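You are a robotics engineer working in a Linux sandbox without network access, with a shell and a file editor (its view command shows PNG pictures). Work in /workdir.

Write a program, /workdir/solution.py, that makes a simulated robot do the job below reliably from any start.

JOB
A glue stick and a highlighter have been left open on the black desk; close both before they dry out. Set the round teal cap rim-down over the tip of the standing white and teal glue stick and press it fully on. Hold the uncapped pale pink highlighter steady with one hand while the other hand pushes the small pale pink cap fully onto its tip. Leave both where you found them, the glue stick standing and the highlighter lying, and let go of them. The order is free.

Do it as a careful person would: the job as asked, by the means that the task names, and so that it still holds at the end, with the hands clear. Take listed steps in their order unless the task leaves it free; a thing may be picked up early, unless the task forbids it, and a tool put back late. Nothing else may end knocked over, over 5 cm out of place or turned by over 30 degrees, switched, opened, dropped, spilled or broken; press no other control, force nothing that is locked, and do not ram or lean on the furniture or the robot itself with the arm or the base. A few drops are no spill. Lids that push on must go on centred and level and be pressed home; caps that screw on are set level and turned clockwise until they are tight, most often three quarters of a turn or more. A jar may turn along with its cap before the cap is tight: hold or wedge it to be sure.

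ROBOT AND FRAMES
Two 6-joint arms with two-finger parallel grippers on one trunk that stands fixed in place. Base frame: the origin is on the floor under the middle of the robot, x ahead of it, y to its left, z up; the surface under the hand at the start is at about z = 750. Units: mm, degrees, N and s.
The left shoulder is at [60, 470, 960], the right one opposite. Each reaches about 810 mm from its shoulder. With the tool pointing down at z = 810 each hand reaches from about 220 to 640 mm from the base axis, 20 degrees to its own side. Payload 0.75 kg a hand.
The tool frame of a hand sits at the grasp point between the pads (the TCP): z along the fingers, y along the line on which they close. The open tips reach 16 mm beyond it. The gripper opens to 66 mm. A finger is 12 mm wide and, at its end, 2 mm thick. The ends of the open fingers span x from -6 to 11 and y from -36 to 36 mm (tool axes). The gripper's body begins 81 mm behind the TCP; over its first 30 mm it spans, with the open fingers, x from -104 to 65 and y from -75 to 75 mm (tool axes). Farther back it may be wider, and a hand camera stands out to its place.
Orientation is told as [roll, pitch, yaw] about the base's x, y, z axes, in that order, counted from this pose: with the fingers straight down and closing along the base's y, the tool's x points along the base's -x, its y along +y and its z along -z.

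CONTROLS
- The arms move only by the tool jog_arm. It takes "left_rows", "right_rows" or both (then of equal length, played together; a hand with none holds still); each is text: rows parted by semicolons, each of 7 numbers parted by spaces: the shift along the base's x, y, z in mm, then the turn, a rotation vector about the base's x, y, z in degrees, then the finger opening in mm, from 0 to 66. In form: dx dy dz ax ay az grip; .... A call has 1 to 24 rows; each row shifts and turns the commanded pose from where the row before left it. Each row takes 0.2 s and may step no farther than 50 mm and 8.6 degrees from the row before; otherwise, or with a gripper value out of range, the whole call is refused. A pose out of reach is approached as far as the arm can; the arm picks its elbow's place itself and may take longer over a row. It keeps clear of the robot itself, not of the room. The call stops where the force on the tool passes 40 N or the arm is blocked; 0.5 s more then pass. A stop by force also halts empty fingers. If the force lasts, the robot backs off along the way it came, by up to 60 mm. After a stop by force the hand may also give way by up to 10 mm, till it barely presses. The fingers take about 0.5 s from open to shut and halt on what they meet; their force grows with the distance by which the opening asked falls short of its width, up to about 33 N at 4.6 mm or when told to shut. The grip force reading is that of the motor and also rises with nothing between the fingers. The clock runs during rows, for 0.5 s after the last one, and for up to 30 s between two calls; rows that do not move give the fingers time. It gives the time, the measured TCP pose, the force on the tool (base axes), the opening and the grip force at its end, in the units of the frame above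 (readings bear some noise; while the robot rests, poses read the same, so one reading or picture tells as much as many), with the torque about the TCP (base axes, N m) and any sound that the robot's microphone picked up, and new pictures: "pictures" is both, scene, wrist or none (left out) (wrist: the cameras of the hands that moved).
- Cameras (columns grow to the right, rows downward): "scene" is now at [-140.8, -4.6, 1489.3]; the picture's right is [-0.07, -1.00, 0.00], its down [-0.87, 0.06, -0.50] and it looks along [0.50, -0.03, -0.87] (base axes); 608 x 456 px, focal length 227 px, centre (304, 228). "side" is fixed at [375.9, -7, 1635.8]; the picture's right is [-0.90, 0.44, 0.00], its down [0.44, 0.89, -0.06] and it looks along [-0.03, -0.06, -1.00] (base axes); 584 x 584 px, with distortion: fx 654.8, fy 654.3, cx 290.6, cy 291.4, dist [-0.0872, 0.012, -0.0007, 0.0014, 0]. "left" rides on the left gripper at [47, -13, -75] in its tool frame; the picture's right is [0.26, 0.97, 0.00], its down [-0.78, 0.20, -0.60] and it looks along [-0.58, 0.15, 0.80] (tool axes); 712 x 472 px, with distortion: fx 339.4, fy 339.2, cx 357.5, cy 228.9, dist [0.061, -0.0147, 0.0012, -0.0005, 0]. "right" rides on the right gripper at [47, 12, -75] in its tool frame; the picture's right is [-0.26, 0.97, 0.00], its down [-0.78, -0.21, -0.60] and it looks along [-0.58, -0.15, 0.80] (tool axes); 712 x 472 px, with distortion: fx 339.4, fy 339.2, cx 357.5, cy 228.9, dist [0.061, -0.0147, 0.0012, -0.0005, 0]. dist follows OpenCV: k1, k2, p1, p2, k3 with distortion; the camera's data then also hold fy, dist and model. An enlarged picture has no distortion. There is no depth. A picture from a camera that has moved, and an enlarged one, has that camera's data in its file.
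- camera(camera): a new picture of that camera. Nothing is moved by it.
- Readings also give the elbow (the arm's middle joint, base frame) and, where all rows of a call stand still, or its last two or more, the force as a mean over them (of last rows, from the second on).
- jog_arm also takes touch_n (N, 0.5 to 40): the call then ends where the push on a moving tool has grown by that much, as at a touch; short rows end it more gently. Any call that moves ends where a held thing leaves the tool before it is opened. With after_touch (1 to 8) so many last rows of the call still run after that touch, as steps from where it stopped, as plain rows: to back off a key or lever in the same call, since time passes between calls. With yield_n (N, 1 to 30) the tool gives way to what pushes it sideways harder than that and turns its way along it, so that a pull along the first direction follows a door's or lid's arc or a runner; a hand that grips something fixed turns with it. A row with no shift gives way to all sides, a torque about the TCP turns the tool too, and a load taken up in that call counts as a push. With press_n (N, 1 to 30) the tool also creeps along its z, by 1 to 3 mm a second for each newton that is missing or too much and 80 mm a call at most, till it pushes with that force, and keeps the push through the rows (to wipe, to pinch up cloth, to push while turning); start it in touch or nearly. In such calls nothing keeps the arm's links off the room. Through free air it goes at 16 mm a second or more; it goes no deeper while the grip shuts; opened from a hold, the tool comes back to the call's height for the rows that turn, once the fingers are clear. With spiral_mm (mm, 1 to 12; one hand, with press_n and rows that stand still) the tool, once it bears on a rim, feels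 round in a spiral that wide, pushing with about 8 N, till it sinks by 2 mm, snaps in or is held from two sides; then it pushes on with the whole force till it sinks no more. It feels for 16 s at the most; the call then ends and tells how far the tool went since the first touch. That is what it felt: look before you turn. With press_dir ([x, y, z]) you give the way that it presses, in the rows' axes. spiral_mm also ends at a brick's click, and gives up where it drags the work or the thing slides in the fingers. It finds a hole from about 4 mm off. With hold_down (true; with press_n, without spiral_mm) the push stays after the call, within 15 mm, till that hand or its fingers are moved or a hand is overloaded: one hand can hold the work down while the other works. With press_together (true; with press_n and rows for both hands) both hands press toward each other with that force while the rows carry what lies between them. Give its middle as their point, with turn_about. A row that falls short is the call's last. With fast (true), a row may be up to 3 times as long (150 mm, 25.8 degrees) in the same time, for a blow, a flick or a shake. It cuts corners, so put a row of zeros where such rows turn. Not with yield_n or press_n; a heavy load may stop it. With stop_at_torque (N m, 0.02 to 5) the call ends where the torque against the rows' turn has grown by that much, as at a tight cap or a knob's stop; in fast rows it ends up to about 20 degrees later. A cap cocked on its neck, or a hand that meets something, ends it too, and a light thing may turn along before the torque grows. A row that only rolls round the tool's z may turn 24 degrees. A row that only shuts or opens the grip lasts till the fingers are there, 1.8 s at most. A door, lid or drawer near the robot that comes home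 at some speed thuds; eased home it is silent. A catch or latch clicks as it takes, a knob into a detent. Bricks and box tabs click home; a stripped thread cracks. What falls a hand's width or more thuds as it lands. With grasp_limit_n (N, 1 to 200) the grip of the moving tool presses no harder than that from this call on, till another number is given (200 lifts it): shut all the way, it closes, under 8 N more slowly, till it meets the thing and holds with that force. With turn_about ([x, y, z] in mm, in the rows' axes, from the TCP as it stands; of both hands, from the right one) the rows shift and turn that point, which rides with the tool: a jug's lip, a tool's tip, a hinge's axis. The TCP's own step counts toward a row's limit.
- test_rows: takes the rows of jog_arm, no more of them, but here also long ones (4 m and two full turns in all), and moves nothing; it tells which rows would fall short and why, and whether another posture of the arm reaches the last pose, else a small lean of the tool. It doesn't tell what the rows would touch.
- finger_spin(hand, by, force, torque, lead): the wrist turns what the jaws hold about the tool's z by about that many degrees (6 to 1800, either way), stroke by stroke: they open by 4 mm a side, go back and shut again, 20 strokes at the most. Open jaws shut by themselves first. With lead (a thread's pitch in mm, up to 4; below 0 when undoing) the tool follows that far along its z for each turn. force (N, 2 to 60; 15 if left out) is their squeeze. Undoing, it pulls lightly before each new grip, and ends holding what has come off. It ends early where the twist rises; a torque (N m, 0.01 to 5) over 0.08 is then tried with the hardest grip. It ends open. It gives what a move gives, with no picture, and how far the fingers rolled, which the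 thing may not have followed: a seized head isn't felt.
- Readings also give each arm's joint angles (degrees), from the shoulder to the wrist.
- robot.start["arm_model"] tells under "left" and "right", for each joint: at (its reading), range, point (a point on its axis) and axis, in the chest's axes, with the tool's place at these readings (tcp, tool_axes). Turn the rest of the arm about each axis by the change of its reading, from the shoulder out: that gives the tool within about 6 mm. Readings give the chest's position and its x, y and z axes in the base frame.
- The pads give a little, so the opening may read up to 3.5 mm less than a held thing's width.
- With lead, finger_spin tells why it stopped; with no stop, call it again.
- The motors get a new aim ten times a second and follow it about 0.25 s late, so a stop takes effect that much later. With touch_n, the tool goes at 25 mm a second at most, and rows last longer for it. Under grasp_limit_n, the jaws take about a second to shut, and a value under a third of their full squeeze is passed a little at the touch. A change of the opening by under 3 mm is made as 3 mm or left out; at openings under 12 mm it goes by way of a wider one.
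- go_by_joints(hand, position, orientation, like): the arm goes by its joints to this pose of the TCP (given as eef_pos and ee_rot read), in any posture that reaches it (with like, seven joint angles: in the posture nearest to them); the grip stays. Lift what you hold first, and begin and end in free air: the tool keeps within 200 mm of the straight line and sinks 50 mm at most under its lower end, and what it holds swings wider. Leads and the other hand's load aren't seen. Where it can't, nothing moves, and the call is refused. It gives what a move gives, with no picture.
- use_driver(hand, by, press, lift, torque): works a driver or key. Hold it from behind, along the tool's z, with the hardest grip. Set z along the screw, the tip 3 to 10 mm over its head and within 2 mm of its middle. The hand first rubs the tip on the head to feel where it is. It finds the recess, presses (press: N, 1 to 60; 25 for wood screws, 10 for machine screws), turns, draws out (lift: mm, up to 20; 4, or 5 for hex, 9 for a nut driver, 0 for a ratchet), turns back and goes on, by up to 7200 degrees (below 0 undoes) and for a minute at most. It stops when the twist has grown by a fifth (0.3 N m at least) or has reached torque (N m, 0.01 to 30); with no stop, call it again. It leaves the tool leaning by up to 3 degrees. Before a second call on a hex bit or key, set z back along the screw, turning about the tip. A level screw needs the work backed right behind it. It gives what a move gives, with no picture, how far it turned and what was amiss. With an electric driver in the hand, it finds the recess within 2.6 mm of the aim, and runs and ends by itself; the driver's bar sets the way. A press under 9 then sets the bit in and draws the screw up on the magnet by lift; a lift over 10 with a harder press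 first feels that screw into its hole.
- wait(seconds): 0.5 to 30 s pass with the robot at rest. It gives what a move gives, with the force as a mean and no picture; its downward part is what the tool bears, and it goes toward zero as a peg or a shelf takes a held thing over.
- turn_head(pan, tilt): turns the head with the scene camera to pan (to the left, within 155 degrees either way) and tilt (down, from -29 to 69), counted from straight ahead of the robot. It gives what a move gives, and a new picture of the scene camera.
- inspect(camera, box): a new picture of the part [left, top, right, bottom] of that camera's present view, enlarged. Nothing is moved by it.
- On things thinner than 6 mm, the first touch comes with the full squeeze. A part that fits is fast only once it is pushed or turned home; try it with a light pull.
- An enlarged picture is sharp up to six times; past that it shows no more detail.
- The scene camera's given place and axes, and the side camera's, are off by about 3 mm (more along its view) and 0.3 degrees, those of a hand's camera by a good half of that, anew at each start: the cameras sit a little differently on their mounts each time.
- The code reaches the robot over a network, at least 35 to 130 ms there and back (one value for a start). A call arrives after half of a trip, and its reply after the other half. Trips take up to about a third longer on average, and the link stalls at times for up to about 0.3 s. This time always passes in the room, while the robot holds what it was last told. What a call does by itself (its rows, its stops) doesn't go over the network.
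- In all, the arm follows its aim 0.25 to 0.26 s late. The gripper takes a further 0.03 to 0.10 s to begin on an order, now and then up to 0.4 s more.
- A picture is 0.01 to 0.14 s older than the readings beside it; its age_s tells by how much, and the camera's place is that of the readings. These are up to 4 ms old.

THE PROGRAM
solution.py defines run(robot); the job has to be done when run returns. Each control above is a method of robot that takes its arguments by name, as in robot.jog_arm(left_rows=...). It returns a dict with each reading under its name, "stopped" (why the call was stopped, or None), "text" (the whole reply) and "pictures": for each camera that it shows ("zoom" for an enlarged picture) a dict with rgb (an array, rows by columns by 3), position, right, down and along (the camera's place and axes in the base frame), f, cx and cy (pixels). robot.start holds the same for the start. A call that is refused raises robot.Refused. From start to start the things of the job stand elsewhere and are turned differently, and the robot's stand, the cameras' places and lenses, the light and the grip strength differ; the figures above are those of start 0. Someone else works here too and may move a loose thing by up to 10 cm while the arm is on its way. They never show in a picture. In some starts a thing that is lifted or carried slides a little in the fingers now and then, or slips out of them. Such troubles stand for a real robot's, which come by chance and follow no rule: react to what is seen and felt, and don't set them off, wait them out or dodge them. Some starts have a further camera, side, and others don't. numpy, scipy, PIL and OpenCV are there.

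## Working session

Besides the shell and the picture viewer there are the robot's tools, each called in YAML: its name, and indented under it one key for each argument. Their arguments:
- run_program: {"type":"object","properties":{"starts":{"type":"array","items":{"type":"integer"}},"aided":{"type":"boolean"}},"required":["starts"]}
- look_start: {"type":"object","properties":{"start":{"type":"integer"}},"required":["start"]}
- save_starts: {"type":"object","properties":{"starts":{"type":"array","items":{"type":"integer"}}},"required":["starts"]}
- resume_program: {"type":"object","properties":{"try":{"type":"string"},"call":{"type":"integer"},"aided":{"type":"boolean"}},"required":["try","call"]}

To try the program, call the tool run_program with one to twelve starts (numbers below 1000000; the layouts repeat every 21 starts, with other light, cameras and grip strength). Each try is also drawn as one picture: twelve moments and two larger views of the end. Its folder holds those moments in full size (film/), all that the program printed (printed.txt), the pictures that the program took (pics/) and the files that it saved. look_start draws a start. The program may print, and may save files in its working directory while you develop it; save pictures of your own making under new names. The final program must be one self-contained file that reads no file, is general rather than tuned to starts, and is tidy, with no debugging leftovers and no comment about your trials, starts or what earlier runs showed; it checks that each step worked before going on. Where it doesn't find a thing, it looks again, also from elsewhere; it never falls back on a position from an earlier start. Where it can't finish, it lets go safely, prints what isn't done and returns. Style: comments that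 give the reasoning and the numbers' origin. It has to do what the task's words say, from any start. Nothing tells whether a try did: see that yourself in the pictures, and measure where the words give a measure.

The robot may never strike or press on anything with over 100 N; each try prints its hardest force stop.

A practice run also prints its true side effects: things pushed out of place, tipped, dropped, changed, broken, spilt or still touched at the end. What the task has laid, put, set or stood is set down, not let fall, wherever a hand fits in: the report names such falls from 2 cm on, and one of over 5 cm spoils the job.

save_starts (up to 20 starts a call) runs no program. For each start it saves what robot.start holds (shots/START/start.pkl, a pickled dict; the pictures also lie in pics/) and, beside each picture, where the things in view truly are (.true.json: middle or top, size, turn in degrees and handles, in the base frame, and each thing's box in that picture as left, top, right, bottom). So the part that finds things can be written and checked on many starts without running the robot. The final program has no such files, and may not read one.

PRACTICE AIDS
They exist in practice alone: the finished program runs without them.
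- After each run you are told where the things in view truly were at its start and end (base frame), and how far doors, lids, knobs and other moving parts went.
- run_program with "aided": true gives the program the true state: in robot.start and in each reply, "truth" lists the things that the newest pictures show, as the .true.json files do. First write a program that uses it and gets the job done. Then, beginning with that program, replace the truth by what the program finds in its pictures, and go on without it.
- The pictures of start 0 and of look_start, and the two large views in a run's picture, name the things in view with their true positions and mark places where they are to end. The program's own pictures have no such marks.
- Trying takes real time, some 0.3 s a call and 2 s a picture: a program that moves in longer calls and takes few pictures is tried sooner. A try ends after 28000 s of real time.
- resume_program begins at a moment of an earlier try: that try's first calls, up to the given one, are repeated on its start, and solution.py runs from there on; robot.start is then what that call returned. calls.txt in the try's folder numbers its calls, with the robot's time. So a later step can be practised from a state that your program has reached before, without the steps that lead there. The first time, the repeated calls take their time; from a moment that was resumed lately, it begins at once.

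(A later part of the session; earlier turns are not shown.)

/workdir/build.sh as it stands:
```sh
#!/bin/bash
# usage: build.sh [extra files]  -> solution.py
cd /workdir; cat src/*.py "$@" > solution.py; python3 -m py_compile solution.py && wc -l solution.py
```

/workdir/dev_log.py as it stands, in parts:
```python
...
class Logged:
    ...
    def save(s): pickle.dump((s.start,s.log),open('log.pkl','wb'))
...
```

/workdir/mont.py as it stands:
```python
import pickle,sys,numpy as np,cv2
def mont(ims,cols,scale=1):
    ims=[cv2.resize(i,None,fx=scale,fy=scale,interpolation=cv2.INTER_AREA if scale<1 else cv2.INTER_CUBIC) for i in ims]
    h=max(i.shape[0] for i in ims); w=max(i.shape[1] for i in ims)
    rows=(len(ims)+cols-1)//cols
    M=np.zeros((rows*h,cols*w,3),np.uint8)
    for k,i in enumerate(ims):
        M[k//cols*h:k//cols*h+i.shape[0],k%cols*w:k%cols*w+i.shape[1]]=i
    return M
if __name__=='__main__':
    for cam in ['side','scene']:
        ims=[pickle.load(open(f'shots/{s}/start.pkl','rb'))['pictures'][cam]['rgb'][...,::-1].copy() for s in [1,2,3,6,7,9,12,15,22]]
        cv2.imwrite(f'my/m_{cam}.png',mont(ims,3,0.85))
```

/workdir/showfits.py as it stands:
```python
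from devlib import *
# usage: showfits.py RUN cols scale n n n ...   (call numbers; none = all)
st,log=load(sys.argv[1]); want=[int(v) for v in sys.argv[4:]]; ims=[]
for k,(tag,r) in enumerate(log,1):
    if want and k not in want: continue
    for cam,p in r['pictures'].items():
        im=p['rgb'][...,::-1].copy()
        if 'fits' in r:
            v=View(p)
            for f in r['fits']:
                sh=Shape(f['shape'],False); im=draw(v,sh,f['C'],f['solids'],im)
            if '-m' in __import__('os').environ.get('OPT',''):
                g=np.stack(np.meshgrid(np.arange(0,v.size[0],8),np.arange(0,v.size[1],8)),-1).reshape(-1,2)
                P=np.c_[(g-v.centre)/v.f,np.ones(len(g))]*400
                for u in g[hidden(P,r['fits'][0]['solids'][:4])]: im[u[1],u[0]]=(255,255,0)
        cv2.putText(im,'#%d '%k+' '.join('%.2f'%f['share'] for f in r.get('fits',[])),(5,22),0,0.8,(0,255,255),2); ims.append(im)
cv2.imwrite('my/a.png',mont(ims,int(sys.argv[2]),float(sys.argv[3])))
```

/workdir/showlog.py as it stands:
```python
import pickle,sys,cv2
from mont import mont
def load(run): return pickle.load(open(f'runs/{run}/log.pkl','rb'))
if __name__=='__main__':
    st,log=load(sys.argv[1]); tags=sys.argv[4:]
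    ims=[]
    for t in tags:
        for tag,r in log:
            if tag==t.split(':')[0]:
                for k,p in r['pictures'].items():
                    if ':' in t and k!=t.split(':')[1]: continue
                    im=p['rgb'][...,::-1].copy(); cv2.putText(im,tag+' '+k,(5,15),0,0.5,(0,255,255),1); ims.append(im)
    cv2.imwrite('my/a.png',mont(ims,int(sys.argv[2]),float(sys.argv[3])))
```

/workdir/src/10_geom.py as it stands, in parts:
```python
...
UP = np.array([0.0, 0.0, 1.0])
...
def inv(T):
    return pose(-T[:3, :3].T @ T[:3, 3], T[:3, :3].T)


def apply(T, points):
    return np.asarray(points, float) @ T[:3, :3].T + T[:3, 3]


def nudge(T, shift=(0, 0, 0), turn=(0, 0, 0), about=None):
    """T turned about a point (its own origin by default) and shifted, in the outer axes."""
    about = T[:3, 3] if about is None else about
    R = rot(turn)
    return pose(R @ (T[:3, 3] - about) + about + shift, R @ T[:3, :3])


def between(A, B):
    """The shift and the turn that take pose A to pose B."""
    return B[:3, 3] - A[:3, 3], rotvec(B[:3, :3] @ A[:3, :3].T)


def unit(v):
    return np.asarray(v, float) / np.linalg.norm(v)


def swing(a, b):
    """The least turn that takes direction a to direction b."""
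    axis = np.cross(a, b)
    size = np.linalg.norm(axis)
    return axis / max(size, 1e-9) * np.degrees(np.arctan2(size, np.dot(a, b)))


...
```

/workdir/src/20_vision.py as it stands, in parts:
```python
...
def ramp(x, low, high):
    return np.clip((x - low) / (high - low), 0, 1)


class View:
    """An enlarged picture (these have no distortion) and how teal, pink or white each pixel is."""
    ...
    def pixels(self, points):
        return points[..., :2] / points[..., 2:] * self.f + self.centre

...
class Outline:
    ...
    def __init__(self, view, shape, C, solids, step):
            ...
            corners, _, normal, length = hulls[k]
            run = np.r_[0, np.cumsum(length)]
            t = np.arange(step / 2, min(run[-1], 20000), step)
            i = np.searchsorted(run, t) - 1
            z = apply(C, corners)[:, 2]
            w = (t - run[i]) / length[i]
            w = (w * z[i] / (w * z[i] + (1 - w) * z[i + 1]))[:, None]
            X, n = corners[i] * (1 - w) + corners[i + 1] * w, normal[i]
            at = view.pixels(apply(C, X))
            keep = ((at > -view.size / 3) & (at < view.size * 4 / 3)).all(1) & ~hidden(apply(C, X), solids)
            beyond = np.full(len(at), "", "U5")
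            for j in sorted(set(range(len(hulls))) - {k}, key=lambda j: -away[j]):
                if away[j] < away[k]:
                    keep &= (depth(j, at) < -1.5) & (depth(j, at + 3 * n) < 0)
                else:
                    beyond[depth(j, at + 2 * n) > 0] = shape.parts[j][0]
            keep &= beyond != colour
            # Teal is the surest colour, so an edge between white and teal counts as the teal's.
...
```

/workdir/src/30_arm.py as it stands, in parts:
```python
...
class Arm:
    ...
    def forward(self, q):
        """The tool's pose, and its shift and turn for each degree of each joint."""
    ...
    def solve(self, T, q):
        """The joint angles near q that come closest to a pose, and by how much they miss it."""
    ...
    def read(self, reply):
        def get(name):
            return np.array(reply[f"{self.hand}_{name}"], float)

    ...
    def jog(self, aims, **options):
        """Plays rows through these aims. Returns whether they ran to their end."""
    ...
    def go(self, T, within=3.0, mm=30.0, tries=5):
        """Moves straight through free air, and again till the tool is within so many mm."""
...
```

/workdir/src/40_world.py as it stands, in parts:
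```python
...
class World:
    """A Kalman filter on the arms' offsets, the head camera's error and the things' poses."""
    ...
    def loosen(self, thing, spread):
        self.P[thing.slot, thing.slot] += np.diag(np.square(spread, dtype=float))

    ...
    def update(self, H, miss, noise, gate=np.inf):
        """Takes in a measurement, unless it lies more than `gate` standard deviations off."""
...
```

View /workdir/my/a.png

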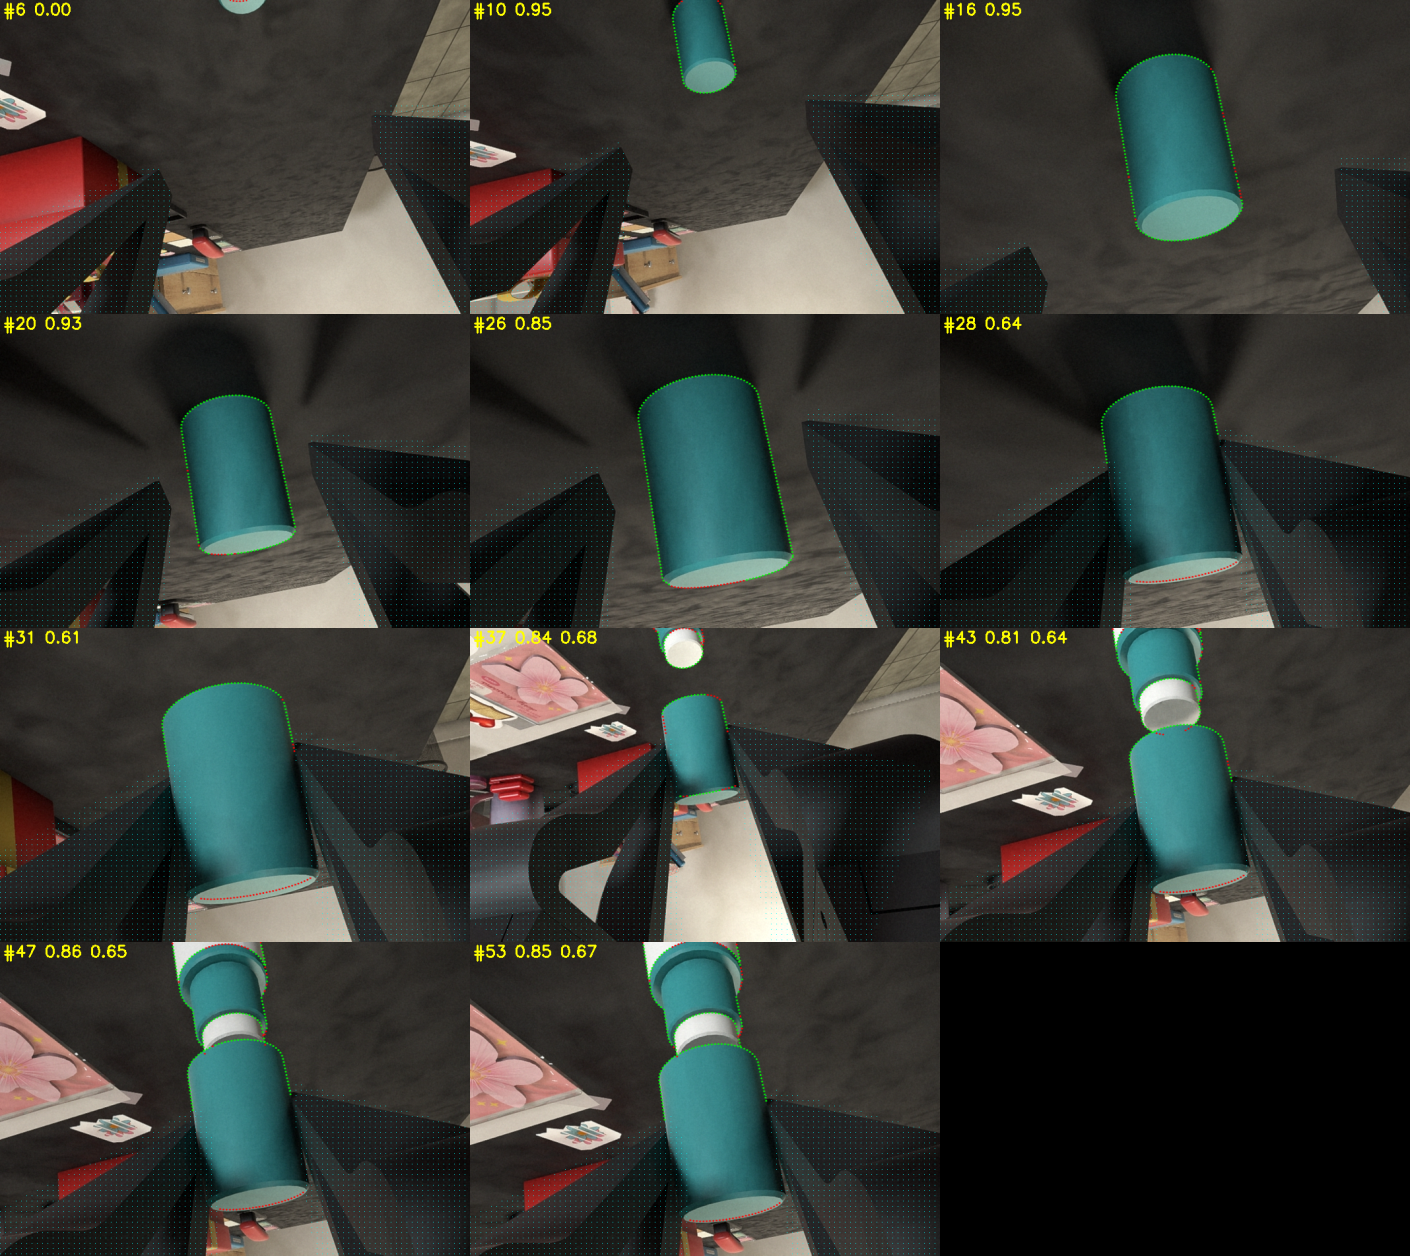

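```bash
cd /workdir && cat > t10.py <<'EOF'
from devlib import *
st,log=load('011_start0')
ims=[]
for k in (26,31,53):
    p=log[k-1][1]['pictures']['zoom']; v=View(p); im=p['rgb']
    f=log[k-1][1]['fits'][-1]; u=v.pixels(apply(f['C'],[0,0,34.6])).astype(int)
    print(k,v.f,[im[y,u[0]].tolist() for y in range(u[1]-24,min(472,u[1]+36),4)])
    ims.append(im[...,::-1].copy())
    r,g,b=cv2.GaussianBlur(v.rgb,(0,0),.8).transpose(2,0,1)
    t=((g+b)/2-r)/(g+15); ims.append(cv2.applyColorMap((ramp(t,-0.1,0.2)*255).astype(np.uint8),cv2.COLORMAP_JET))
cv2.imwrite('my/a.png',mont(ims,2,0.8))
for s in range(0,40):
    P=pickle.load(open(f'shots/{s}/start.pkl','rb'))['pictures']; o=[]
    for c in ('left','right'):
        im=P[c]['rgb'].astype(float); a=im[150:300,560:700].reshape(-1,3); m=np.median(a,0); o.append((m/m[1]).round(2).tolist()+[m[1]])
    if s<20: print(s,o)
EOF
python3 t10.py
```

```text
26 704.4 [[77, 148, 149], [76, 150, 149], [145, 185, 174], [147, 185, 172], [146, 178, 167], [149, 183, 168], [150, 185, 170], [152, 187, 173], [154, 186, 172], [155, 186, 173], [102, 98, 88], [116, 109, 98], [110, 102, 93], [110, 105, 91], [105, 99, 88]]
31 730.0 [[55, 121, 122], [68, 129, 129], [69, 131, 129], [66, 127, 125], [144, 173, 161], [140, 169, 156], [141, 168, 155], [142, 166, 154], [146, 171, 157], [144, 166, 151], [147, 167, 153], [149, 172, 157], [143, 141, 127], [172, 162, 150], [171, 159, 147]]
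53 588.3 [[53, 109, 108], [54, 108, 106], [52, 100, 98], [121, 149, 136], [116, 143, 131], [124, 147, 134], [125, 149, 135], [130, 154, 142], [125, 149, 137], [127, 151, 136], [133, 150, 139], [55, 52, 43], [93, 87, 79], [88, 81, 73], [145, 140, 124]]
0 [[1.09, 1.0, 0.82, np.float64(116.0)], [1.02, 1.0, 1.0, np.float64(49.0)]]
1 [[1.07, 1.0, 0.83, np.float64(135.0)], [1.05, 1.0, 0.95, np.float64(20.0)]]
2 [[1.01, 1.0, 0.89, np.float64(104.0)], [1.11, 1.0, 0.95, np.float64(19.0)]]
3 [[1.06, 1.0, 0.87, np.float64(128.0)], [1.04, 1.0, 1.04, np.float64(45.0)]]
4 [[1.09, 1.0, 0.84, np.float64(113.0)], [1.17, 1.0, 1.0, np.float64(23.0)]]
5 [[0.96, 1.0, 0.91, np.float64(136.0)], [1.1, 1.0, 0.95, np.float64(21.0)]]
6 [[1.08, 1.0, 0.86, np.float64(100.0)], [1.03, 1.0, 1.06, np.float64(33.0)]]
7 [[1.15, 1.0, 0.8, np.float64(115.0)], [1.09, 1.0, 0.96, np.float64(23.0)]]
8 [[1.05, 1.0, 0.94, np.float64(118.0)], [1.13, 1.0, 1.07, np.float64(15.0)]]
9 [[1.03, 1.0, 0.89, np.float64(90.0)], [1.18, 1.0, 0.94, np.float64(17.0)]]
10 [[1.07, 1.0, 0.82, np.float64(151.0)], [1.15, 1.0, 0.93, np.float64(27.0)]]
11 [[1.14, 1.0, 0.81, np.float64(124.0)], [1.12, 1.0, 0.94, np.float64(32.0)]]
12 [[1.08, 1.0, 0.85, np.float64(103.0)], [1.07, 1.0, 1.0, np.float64(28.0)]]
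13 [[1.09, 1.0, 0.83, np.float64(98.0)], [1.0, 1.0, 1.08, np.float64(39.0)]]
14 [[1.01, 1.0, 0.92, np.float64(137.0)], [1.12, 1.0, 1.04, np.float64(24.0)]]
15 [[1.13, 1.0, 0.86, np.float64(106.0)], [1.26, 1.0, 1.0, np.float64(19.0)]]
16 [[1.02, 1.0, 0.9, np.float64(136.0)], [1.18, 1.0, 1.0, np.float64(17.0)]]
17 [[1.06, 1.0, 0.84, np.float64(125.0)], [1.11, 1.0, 0.89, np.float64(27.0)]]
18 [[1.06, 1.0, 0.86, np.float64(103.0)], [1.07, 1.0, 0.97, np.float64(29.0)]]
19 [[1.07, 1.0, 0.86, np.float64(136.0)], [1.08, 1.0, 1.06, np.float64(36.0)]]
```

View /workdir/my/a.png

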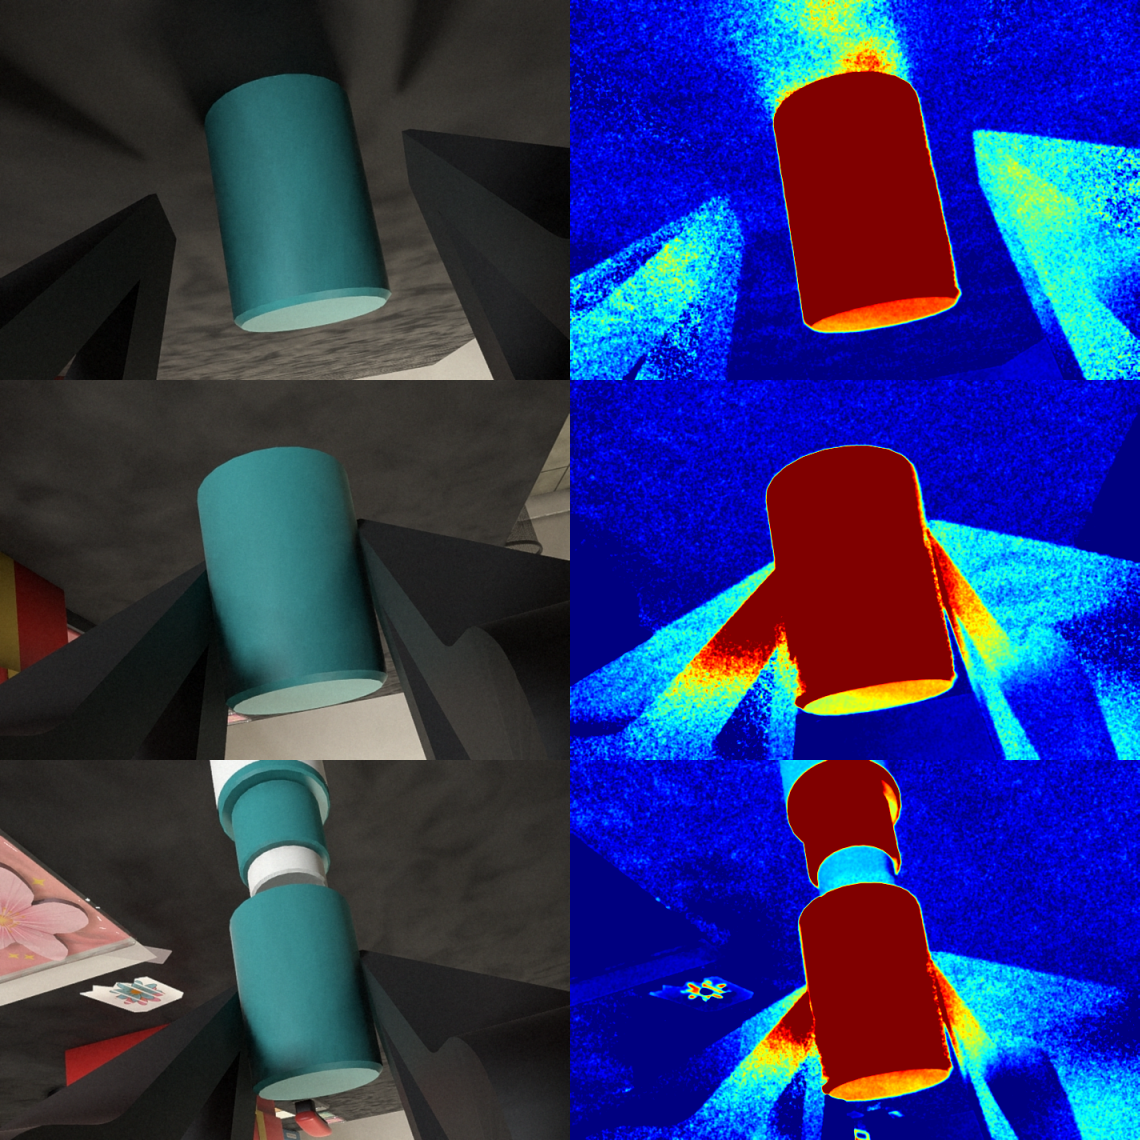

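```bash
cd /workdir && python3 - <<'EOF'
s=open('src/20_vision.py').read()
s=s.replace("""            at = view.pixels(apply(C, X))
            keep = ((at >""","""            if shape.is_round and len(hulls) == 1 and 0 < unit(inv(C)[:3, 3] - [0, 0, shape.z1])[2] < 0.42:
                # Gloss pales an end face seen at under 25 degrees: use its near edge, not its far one.
                X[X[:, 2] > shape.z1 - 0.01, :2] *= -1
            at = view.pixels(apply(C, X))
            keep = ((at >""")
open('src/20_vision.py','w').write(s)
EOF
cat >> dev_log.py <<'EOF'
def save_state(W):
    W.robot.save()
    pickle.dump(dict(P=W.P,seen=W.seen_at,head=(W.head_error,W.head_lens),arms={h:{k:v for k,v in vars(a).items() if k not in('robot','reply')} for h,a in W.arms.items()},things=[(t.place,t.holder and t.holder.hand) for t in W.things],start={k:v for k,v in W.robot.start.items()}),open('state.pkl','wb'))
def load_state(robot,run):
    S=pickle.load(open('/workdir/runs/%s/state.pkl'%run,'rb')); R=Logged(robot)
    R.start=S.get('start') or pickle.load(open('/workdir/runs/%s/log.pkl'%run,'rb'))[0]
    W=World(R); W.P=S['P']
    for h,a in W.arms.items(): vars(a).update(S['arms'][h])
    W.seen_at={h:a.q for h,a in W.arms.items()}
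    if 'head' in S: W.head_error,W.head_lens=S['head']
    for t,(p,h) in zip(W.things,S['things']): t.place,t.holder=p,h and W.arms[h]
    r=R.wait(seconds=0.5)
    for a in W.arms.values(): a.read(r)
    return R,W
EOF
cat > exp.py <<'EOF'
def run(robot):
    R,W=load_state(robot,'011_start0'); L,A=W.arms['left'],W.arms['right']
    def say(tag,goal=None):
        print(tag,'#%d'%len(R.log),'t',A.reply['clock'],A.T[:3,3],'err',np.r_[between(goal,A.T)] if goal is not None else '','off',A.offset,'F',A.force,'gap',A.gap,'q',A.q,A.reply['stopped'] or '')
    try:
        cap,stick=W.teal_cap,W.stick
        def over(h):
            T=A.T; C=T@cap.place
            T=nudge(T,turn=swing(C[:3,2],UP)); C=T@cap.place
            return nudge(T,apply(stick.T,[0,0,h])-C[:3,3])
        def look():
            W.look('right',[stick,cap],np.vstack([apply(stick.T,stick.shape.bounds),apply(cap.T,cap.shape.bounds)]))
            print('REL',cap.T[:3,3]-stick.T[:3,3],cap.T[:3,2],'stick',stick.T[:3,3],stick.T[:3,2])
        look(); look()
        for h in (85,81,78,74,70,66,62):
            g=over(h); A.go(g,0.5,2,tries=2 if h>80 else 1); say('over %d'%h,g); W.loosen(stick,[.3,.3,0,.3,.3,0]); look()
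    finally: save_state(W)
EOF
./build.sh dev_log.py exp.py
```

```text
690 solution.py
```

resume_program:
  try: "011_start0"
  call: 53
  aided: true

```text
start 0: the program ran to its end; ended at 58 s after 19 calls; force stops 0; side effects: glue stick/cap is still touched; picture: runs/012_start0/film.png
truly, at the start (base frame, mm): glue stick middle [494.0, -74.0, 791.0], turned 92.0 degrees; highlighter middle [364.0, -116.0, 756.0], turned -45.0 degrees; glue stick cap middle [523.0, 42.0, 767.0], turned -135.0 degrees; highlighter cap middle [417.0, -106.0, 768.0], turned -135.0 degrees; review notepad middle [478.0, -340.0, 752.0], turned -134.0 degrees; bead bracelet middle [556.0, -236.0, 755.0], turned -135.0 degrees; chilli sticker sheet middle [402.0, -430.0, 750.0], its own corners [[381.0, -324.0, 750.0], [295.0, -413.0, 751.0], [424.0, -537.0, 750.0], [510.0, -448.0, 750.0]], 100% lying open; flower ruler middle [548.0, -302.0, 751.0], turned -134.0 degrees
truly, at the end (base frame, mm): glue stick middle [496.0, -72.0, 791.0], turned 91.0 degrees; highlighter middle [364.0, -116.0, 756.0], turned -45.0 degrees; glue stick cap middle [497.0, -72.0, 831.0], turned -137.0 degrees; highlighter cap middle [417.0, -106.0, 768.0], turned -135.0 degrees; blossom note pack middle [662.0, -140.0, 751.0], turned -135.0 degrees; reading sticker middle [610.0, -194.0, 750.0], turned -135.0 degrees; bead bracelet middle [556.0, -236.0, 755.0], turned -135.0 degrees; torn sticker middle [719.0, -51.0, 750.0], turned -123.0 degrees; library card sticker middle [648.0, -239.0, 750.0], turned -135.0 degrees; bouquet sticker middle [608.0, -277.0, 750.0], turned -135.0 degrees; coffee sticker middle [705.0, -181.0, 751.0], turned -135.0 degrees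; flower ruler middle [548.0, -302.0, 751.0], turned -134.0 degrees; review notepad middle [478.0, -340.0, 752.0], turned -134.0 degrees; potion sticker middle [702.0, -256.0, 750.0], turned -135.0 degrees; love sticker middle [739.0, -219.0, 750.0], turned -135.0 degrees; dark rose sticker middle [576.0, -384.0, 750.0], turned -135.0 degrees
52 18.28 96.94 18.24]
   #11 r teal cap    share 0.88 n 116 miss [ 0.01 -0.1  -0.23] [ 0.   -0.61  0.15] doubt [0.32 0.44] sd [ 0.12  0.34  0.4  17.   96.52 21.94]
REL [ 0.45  0.06 81.48] [-0.   -0.01  1.  ] stick [494.45 -73.48 750.01] [0.01 0.01 1.  ]
over 74 #12 t 54.2 [491.69 -73.77 842.38] err [-1.38 -0.42 -7.6  -0.56  0.35  0.48] off [ 0.04  0.   -0.04 -0.26  0.98  0.87] F [-6.4 -8.7  4.1] gap 23.7 q [42.47 33.96 93.42  0.82 10.95 -1.91] 
   #13 r glue stick  share 0.97 n 157 miss [-0.45 -0.94 -0.48] [-0.6  -0.07  0.33] doubt [2.18 0.56] sd [ 0.16  0.61  0.83 16.6  96.44 22.71]
   #13 r teal cap    share 0.88 n 116 miss [ 0.03 -0.05 -0.28] [-0.16 -0.64  0.18] doubt [0.3  0.42] sd [ 0.11  0.35  0.41 16.95 96.43 22.17]
REL [-0.25  0.58 67.  ] [0.   0.01 1.  ] stick [494.37 -73.6  750.02] [0.01 0.01 1.  ]
over 70 #14 t 55.7 [494.01 -74.09 844.33] err [ 1.06 -0.29 -1.66 -0.05  0.23 -0.3 ] off [ 0.06 -0.06 -0.13 -0.28  0.99  0.87] F [ 9.  10.7 -3.2] gap 23.7 q [42.22 33.97 93.39  1.78 10.69 -2.59] 
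   #15 r glue stick  share 0.98 n 155 miss [0.17 1.03 0.12] [0.25 0.42 0.92] doubt [1.29 0.58] sd [ 0.16  0.48  0.84 15.78 96.89 21.02]
   #15 r teal cap    share 0.86 n 117 miss [-0.02 -0.12 -0.11] [ 0.71  2.57 -0.62] doubt [0.29 0.39] sd [ 0.1   0.3   0.34 17.   96.59 21.65]
REL [ 1.27 -0.39 67.23] [0.01 0.   1.  ] stick [494.4  -73.61 750.02] [0.01 0.   1.  ]
over 66 #16 t 56.8 [494.68 -73.82 844.29] err [ 1.36  0.39  2.29  0.12 -0.08 -0.19] off [ 0.09 -0.01 -0.11 -0.36  1.04  0.82] F [8.9 5.7 1.1] gap 23.7 q [42.21 33.98 93.48  1.19 10.09 -1.87] 
   #17 r glue stick  share 0.98 n 154 miss [ 0.04  0.4  -0.25] [ 1.05 -0.02  0.56] doubt [0.93 0.6 ] sd [ 0.16  0.43  0.79 15.71 97.39 18.71]
   #17 r teal cap    share 0.81 n 116 miss [-0.02 -0.16 -0.02] [0.41 0.22 0.05] doubt [0.27 0.37] sd [ 0.13  0.29  0.36 16.78 96.7  21.42]
REL [ 1.98 -0.09 67.4 ] [-0. -0.  1.] stick [494.48 -73.61 750.02] [0.02 0.   1.  ]
over 62 #18 t 58.4 [494.2  -73.19 840.03] err [ 0.41  1.1   2.02  0.07 -0.27  0.14] off [ 0.11  0.01 -0.08 -0.42  1.05  0.83] F [-3.7 -3.3 11. ] gap 23.7 q [42.29 34.44 93.61  0.99  9.28 -1.83] 
   #19 r glue stick  share 0.97 n 156 miss [-0.31 -0.21  0.5 ] [ 0.71 -0.23 -0.57] doubt [1.57 0.61] sd [ 0.16  0.7   0.95 16.98 97.42 18.38]
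   #19 r teal cap    share 0.89 n 115 miss [ 0.06 -0.01 -0.19] [-0.1   0.21  0.09] doubt [0.26 0.35] sd [ 0.14  0.32  0.37 16.74 96.57 22.21]
REL [ 1.24  0.63 63.3 ] [-0. -0.  1.] stick [494.58 -73.57 750.01] [0.02 0.01 1.  ]
```

```bash
cd /workdir && grep -v "^   #" runs/012_start0/printed.txt | cut -c1-220 | head -12; python3 showfits.py 012_start0 3 0.66
```

```text
REL [ 0.23 -0.98 86.77] [0. 0. 1.] stick [494.19 -73.77 750.01] [0. 0. 1.]
REL [-0.01 -1.07 86.48] [0. 0. 1.] stick [494.19 -73.77 750.01] [0. 0. 1.]
over 85 #5 t 49.1 [490.71 -75.32 858.96] err [-1.39 -0.63 -1.99 -0.12  0.13  0.11] off [ 0.07 -0.01 -0.25 -0.33  1.24  0.88] F [-9.6 -7.8  3.9] gap 23.7 q [42.41 31.79 93.99  0.66 12.15 -1.27] 
REL [-1.18 -1.61 82.36] [0. 0. 1.] stick [494.18 -73.75 750.01] [0. 0. 1.]
over 81 #8 t 51.2 [491.83 -73.7  858.44] err [-0.29  0.97  1.47  0.19 -0.11  0.41] off [ 0.05  0.01 -0.23 -0.27  1.24  0.79] F [-11.9 -10.8   4.8] gap 23.7 q [42.34 32.06 93.82  2.28 11.57 -3.2 ] 
REL [-0.28 -0.09 81.5 ] [-0.   -0.01  1.  ] stick [494.33 -73.62 750.01] [0.   0.01 1.  ]
over 78 #10 t 52.5 [492.73 -73.77 858.06] err [ 0.22  0.16  4.08  0.39 -0.23 -0.28] off [ 0.06  0.   -0.11 -0.34  1.09  0.99] F [-7.6 -6.8  9.8] gap 23.7 q [42.39 32.17 93.73  0.79 11.34 -1.4 ] 
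REL [ 0.45  0.06 81.48] [-0.   -0.01  1.  ] stick [494.45 -73.48 750.01] [0.01 0.01 1.  ]
over 74 #12 t 54.2 [491.69 -73.77 842.38] err [-1.38 -0.42 -7.6  -0.56  0.35  0.48] off [ 0.04  0.   -0.04 -0.26  0.98  0.87] F [-6.4 -8.7  4.1] gap 23.7 q [42.47 33.96 93.42  0.82 10.95 -1.91] 
REL [-0.25  0.58 67.  ] [0.   0.01 1.  ] stick [494.37 -73.6  750.02] [0.01 0.01 1.  ]
over 70 #14 t 55.7 [494.01 -74.09 844.33] err [ 1.06 -0.29 -1.66 -0.05  0.23 -0.3 ] off [ 0.06 -0.06 -0.13 -0.28  0.99  0.87] F [ 9.  10.7 -3.2] gap 23.7 q [42.22 33.97 93.39  1.78 10.69 -2.59] 
REL [ 1.27 -0.39 67.23] [0.01 0.   1.  ] stick [494.4  -73.61 750.02] [0.01 0.   1.  ]
```

View /workdir/my/a.png

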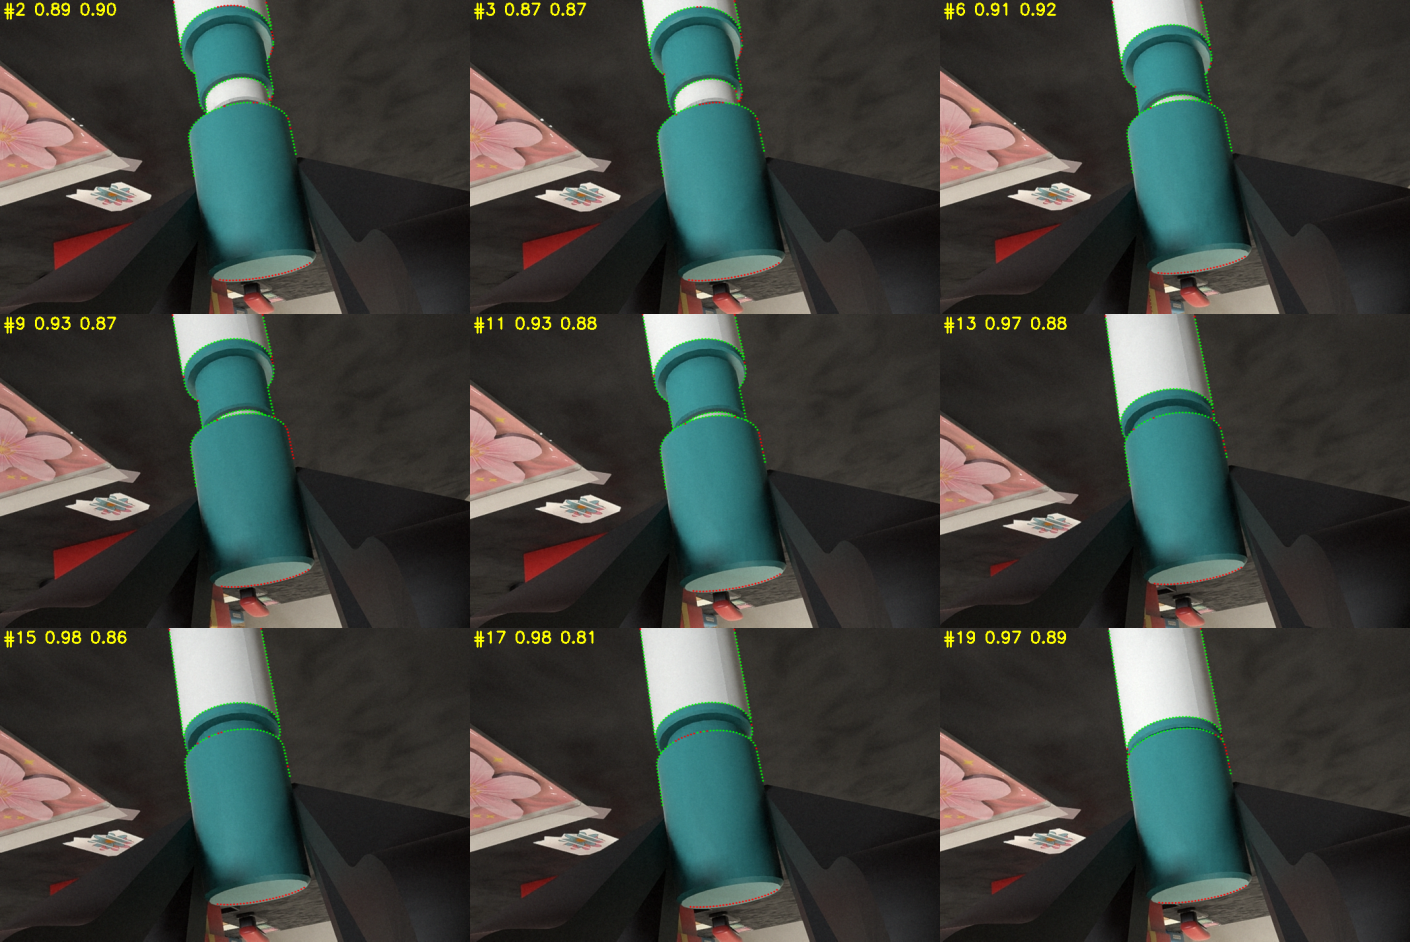

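```bash
cd /workdir && tail -3 runs/012_start0/calls.txt; sed -i 's/sh=Shape(f\[.shape.\],False)/sh=Shape(f["shape"],"teal" in [c for c,_ in f["shape"]])/' showfits.py
cat > exp.py <<'EOF'
def run(robot):
    R,W=load_state(robot,'012_start0'); L,A=W.arms['left'],W.arms['right']
    def say(tag,goal=None):
        lag=A.solve(A.aim,A.q)[0]-A.q
        print(tag,'#%d'%len(R.log),'read',A.reading[:3,3],'lag',lag,'F',A.force,'q',A.q,A.reply['stopped'] or '',[l for l in A.reply['text'].split('\n') if 'sound' in l or 'click' in l])
    try:
        cap,stick=W.teal_cap,W.stick
        def look():
            W.loosen(cap,[.3,.1,.3,.3,1,.3]); W.P[6:12,6:12]+=np.eye(6)*.3**2
            W.look('right',[stick,cap],np.vstack([apply(stick.T,stick.shape.bounds),apply(cap.T,cap.shape.bounds)]))
            print('   REL',apply(inv(stick.T),cap.T[:3,3]),cap.T[:3,2],'stick',stick.T[:3,3],stick.T[:3,2],'off',A.offset,'inhand',cap.place[:3,3],'truth',[R.truth[n][k] for n in('glue stick','glue stick cap') for k in('centre','tilt')])
        look(); say('start')
        q0=A.q.copy(); qa=A.solve(A.aim,A.q)[0]; J=A.forward(q0)[1]
        K=np.array([5.5,5.5,5.5,1.5,1.5,1])
        for F in (4,8,12,16,20,24,28,20,10,0,-8):
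            lead=J[:3].T@[0,0,-F]*0.0573/K
            A.jog([A.forward(qa+lead)[0]]); say('F%d'%F); W.loosen(stick,[.3,.3,0,.5,.5,0]); look()
            if A.reply['stopped']: break
    finally: save_state(W)
EOF
./build.sh dev_log.py exp.py
```

```text
70 56.9 s inspect
71 58.4 s jog_arm
72 58.4 s inspect
692 solution.py
```

resume_program:
  try: "012_start0"
  call: 72
  aided: true

```text
start 0: the program ran to its end; ended at 72 s after 24 calls; force stops 0; side effects: glue stick/cap is still touched; picture: runs/013_start0/film.png
truly, at the start (base frame, mm): glue stick middle [494.0, -74.0, 791.0], turned 92.0 degrees; highlighter middle [364.0, -116.0, 756.0], turned -45.0 degrees; glue stick cap middle [523.0, 42.0, 767.0], turned -135.0 degrees; highlighter cap middle [417.0, -106.0, 768.0], turned -135.0 degrees; review notepad middle [478.0, -340.0, 752.0], turned -134.0 degrees; bead bracelet middle [556.0, -236.0, 755.0], turned -135.0 degrees; chilli sticker sheet middle [402.0, -430.0, 750.0], its own corners [[381.0, -324.0, 750.0], [295.0, -413.0, 751.0], [424.0, -537.0, 750.0], [510.0, -448.0, 750.0]], 100% lying open; flower ruler middle [548.0, -302.0, 751.0], turned -134.0 degrees
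truly, at the end (base frame, mm): glue stick middle [496.0, -70.0, 793.0], turned 91.0 degrees; highlighter middle [364.0, -116.0, 756.0], turned -45.0 degrees; glue stick cap middle [497.0, -70.0, 831.0], turned -137.0 degrees; blossom note pack middle [662.0, -140.0, 751.0], turned -135.0 degrees; reading sticker middle [610.0, -194.0, 750.0], turned -135.0 degrees; bead bracelet middle [556.0, -236.0, 755.0], turned -135.0 degrees; torn sticker middle [719.0, -51.0, 750.0], turned -123.0 degrees; library card sticker middle [648.0, -239.0, 750.0], turned -135.0 degrees; bouquet sticker middle [608.0, -277.0, 750.0], turned -135.0 degrees; coffee sticker middle [705.0, -181.0, 751.0], turned -135.0 degrees; flower ruler middle [548.0, -302.0, 751.0], turned -134.0 degrees; review notepad middle [478.0, -340.0, 752.0], turned -134.0 degrees; potion sticker middle [702.0, -256.0, 750.0], turned -135.0 degrees; love sticker middle [739.0, -219.0, 750.0], turned -135.0 degrees; dark rose sticker middle [576.0, -384.0, 750.0], turned -135.0 degrees; box lid middle [834.0, 7.0, 847.0], turned -135.0 degrees
4   0.55 -5.12  2.1   5.01] F [ 6.1  4.1 22. ] q [42.49 34.53 94.05 -1.16  8.96  0.43]  []
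   #18 r glue stick  share 0.99 n 157 miss [-0.11  0.39 -0.21] [-0.26  0.23 -0.07] doubt [4.33 1.09] sd [ 0.17  0.79  0.97 16.47 96.71 22.  ]
   #18 r teal cap    share 0.84 n 113 miss [-0.   -0.01  0.14] [ 0.21  1.57 -0.3 ] doubt [0.66 1.33] sd [ 0.1   0.34  0.39 16.71 96.71 19.86]
   REL [-0.75  1.2  62.71] [0.02 0.01 1.  ] stick [494.41 -73.46 750.01] [0.01 0.   1.  ] off [ 0.11 -0.17 -0.03 -0.29  1.29  0.96] inhand [15.56 -0.63 19.96] truth [[495.0, -73.0, 791.0], 0, [495.0, -73.0, 830.0], 1]
F10 #19 read [494.6 -73.1 839.3] lag [ 0.38  2.34 -0.14 -6.65  1.2   6.9 ] F [-2.1  0.1 14.8] q [42.39 34.5  94.07  0.38  8.96 -1.46]  []
   #20 r glue stick  share 0.99 n 157 miss [-0.14  0.25 -0.12] [-0.21  0.26 -0.1 ] doubt [4.36 1.08] sd [ 0.17  0.79  0.94 16.61 96.72 22.12]
   #20 r teal cap    share 0.84 n 114 miss [-0.04 -0.03  0.11] [-0.43 -2.46  0.03] doubt [0.67 1.33] sd [ 0.1   0.33  0.39 17.56 96.6  19.85]
   REL [-0.73  1.12 62.64] [0.02 0.02 1.  ] stick [494.4  -73.47 750.01] [0. 0. 1.] off [ 0.12 -0.14 -0.06 -0.27  1.28  0.97] inhand [15.55 -0.65 20.03] truth [[495.0, -73.0, 791.0], 0, [495.0, -73.0, 830.0], 1]
F0 #21 read [495.  -72.9 839.6] lag [ 0.41  1.25 -0.77 -7.01  0.36  7.19] F [-4.  -5.6 11. ] q [42.36 34.52 94.02  0.73  8.9  -1.75]  []
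   #22 r glue stick  share 0.99 n 156 miss [-0.23  0.52  0.19] [ 0.3  -0.27 -0.09] doubt [4.32 1.08] sd [ 0.17  0.78  0.93 16.99 97.21 21.03]
   #22 r teal cap    share 0.71 n 114 miss [-0.01  0.01  0.17] [ 0.16  1.46 -0.09] doubt [0.65 1.31] sd [ 0.1   0.34  0.45 16.72 96.74 19.8 ]
   REL [-0.59  0.94 62.45] [0.02 0.01 1.  ] stick [494.41 -73.47 750.01] [0. 0. 1.] off [ 0.15 -0.11 -0.02 -0.25  1.28  1.  ] inhand [15.5  -0.67 20.07] truth [[495.0, -73.0, 791.0], 1, [496.0, -73.0, 830.0], 1]
F-8 #23 read [495.6 -70.9 840.9] lag [ 0.38  0.32 -1.08 -8.47 -0.13  8.54] F [-12.4 -10.3   3.4] q [42.39 34.6  93.79  2.2   8.66 -3.1 ]  []
   #24 r glue stick  share 0.98 n 156 miss [2.34 1.45 1.8 ] [-0.1   0.87  0.06] doubt [4.48 1.1 ] sd [ 0.18  0.83  1.   17.05 96.92 21.21]
   #24 r teal cap    share 0.72 n 114 miss [-0.01 -0.04  0.07] [ 0.29  1.53 -0.22] doubt [0.67 1.33] sd [ 0.1   0.34  0.45 16.72 96.76 19.72]
   REL [-0.51  0.74 62.32] [0.02 0.01 1.  ] stick [494.43 -73.43 750.01] [0.01 0.   1.  ] off [ 0.   -0.13  0.22 -0.31  1.39  0.95] inhand [15.49 -0.67 20.1 ] truth [[496.0, -70.0, 792.0], 0, [496.0, -70.0, 831.0], 0]
```

```bash
cd /workdir && grep -v "^   #" runs/013_start0/printed.txt | cut -c1-260 | head -16; python3 showfits.py 013_start0 4 0.5
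```

```text
   REL [-0.11  0.26 63.42] [-0.  0.  1.] stick [494.58 -73.56 750.01] [0.02 0.01 1.  ] off [ 0.13 -0.07  0.04 -0.59  1.06  1.26] inhand [15.73 -0.69 20.88] truth [[496.0, -72.0, 791.0], 2, [497.0, -72.0, 831.0], 1]
start #2 read [496.4 -72.2 842. ] lag [ 0.49  1.32 -0.48 -6.91  0.1   6.96] F [-4.1 -4.   9.8] q [42.28 34.46 93.73  0.63  9.16 -1.52]  []
F4 #3 read [496.5 -71.9 841.9] lag [ 0.35  1.71 -0.1  -5.23  0.5   5.24] F [ 1.5  2.1 13.6] q [42.43 34.5  93.62 -1.04  9.11  0.2 ]  []
   REL [-0.2   0.16 63.33] [-0.01  0.    1.  ] stick [494.59 -73.56 750.01] [0.02 0.01 1.  ] off [ 0.14 -0.11  0.07 -0.57  1.06  1.27] inhand [15.74 -0.7  20.9 ] truth [[496.0, -72.0, 791.0], 2, [497.0, -72.0, 831.0], 1]
F8 #5 read [495.9 -72.1 840.9] lag [ 0.29  2.1   0.06 -4.52  0.91  4.42] F [ 5.3  6.2 16.5] q [42.49 34.54 93.73 -1.75  9.07  1.02]  []
   REL [-0.58  0.9  63.42] [0.01 0.02 1.  ] stick [494.51 -73.48 750.01] [0.02 0.01 1.  ] off [ 0.13 -0.17  0.08 -0.43  1.1   1.1 ] inhand [16.06 -0.57 20.04] truth [[496.0, -73.0, 791.0], 1, [497.0, -72.0, 831.0], 1]
F12 #7 read [495.3 -72.3 839.6] lag [ 0.34  2.46  0.15 -6.02  1.52  5.94] F [ 4.3  5.5 13.8] q [42.43 34.6  93.91 -0.25  8.82 -0.5 ]  []
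   REL [-0.94  1.7  62.85] [0.02 0.02 1.  ] stick [494.48 -73.47 750.01] [0.02 0.01 1.  ] off [ 0.11 -0.16  0.03 -0.38  1.12  1.06] inhand [16.12 -0.48 19.61] truth [[496.0, -73.0, 791.0], 1, [496.0, -72.0, 830.0], 1]
F16 #9 read [494.9 -72.4 839.3] lag [ 0.21  2.9   0.38 -3.94  1.8   3.64] F [ 0.2 -0.6 17.9] q [42.56 34.6  93.94 -2.34  8.9   1.8 ]  []
   REL [-0.94  1.6  62.91] [0.02 0.02 1.  ] stick [494.44 -73.45 750.01] [0.01 0.01 1.  ] off [ 0.11 -0.17  0.   -0.3   1.18  0.96] inhand [15.83 -0.55 19.69] truth [[495.0, -73.0, 791.0], 0, [496.0, -72.0, 830.0], 1]
F20 #11 read [494.9 -72.7 839.2] lag [ 0.36  3.33  0.67 -6.31  2.04  6.39] F [ 8.4  6.5 23.1] q [42.42 34.59 93.93  0.03  9.02 -0.95]  []
   REL [-0.85  1.36 62.77] [0.02 0.02 1.  ] stick [494.44 -73.44 750.01] [0.01 0.01 1.  ] off [ 0.12 -0.23  0.04 -0.29  1.26  0.96] inhand [15.72 -0.59 19.78] truth [[495.0, -73.0, 791.0], 0, [495.0, -72.0, 830.0], 1]
F24 #13 read [494.8 -72.8 839.1] lag [ 0.33  3.77  0.9  -5.76  2.44  5.74] F [ 9.5  9.2 27.2] q [42.44 34.58 93.97 -0.52  8.98 -0.3 ]  []
   REL [-0.83  1.31 62.78] [0.02 0.01 1.  ] stick [494.43 -73.44 750.01] [0.01 0.   1.  ] off [ 0.13 -0.25  0.04 -0.29  1.3   0.95] inhand [15.65 -0.61 19.86] truth [[495.0, -73.0, 791.0], 0, [495.0, -73.0, 830.0], 1]
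F28 #15 read [494.6 -72.8 839.1] lag [ 0.31  4.22  1.13 -5.68  2.82  5.66] F [ 9.3  9.7 25.9] q [42.46 34.56 94.01 -0.6   8.96 -0.22]  []
   REL [-0.83  1.32 62.81] [0.02 0.01 1.  ] stick [494.42 -73.45 750.01] [0.01 0.   1.  ] off [ 0.1  -0.22  0.01 -0.3   1.31  0.95] inhand [15.61 -0.63 19.92] truth [[495.0, -73.0, 791.0], 0, [495.0, -73.0, 830.0], 1]
```

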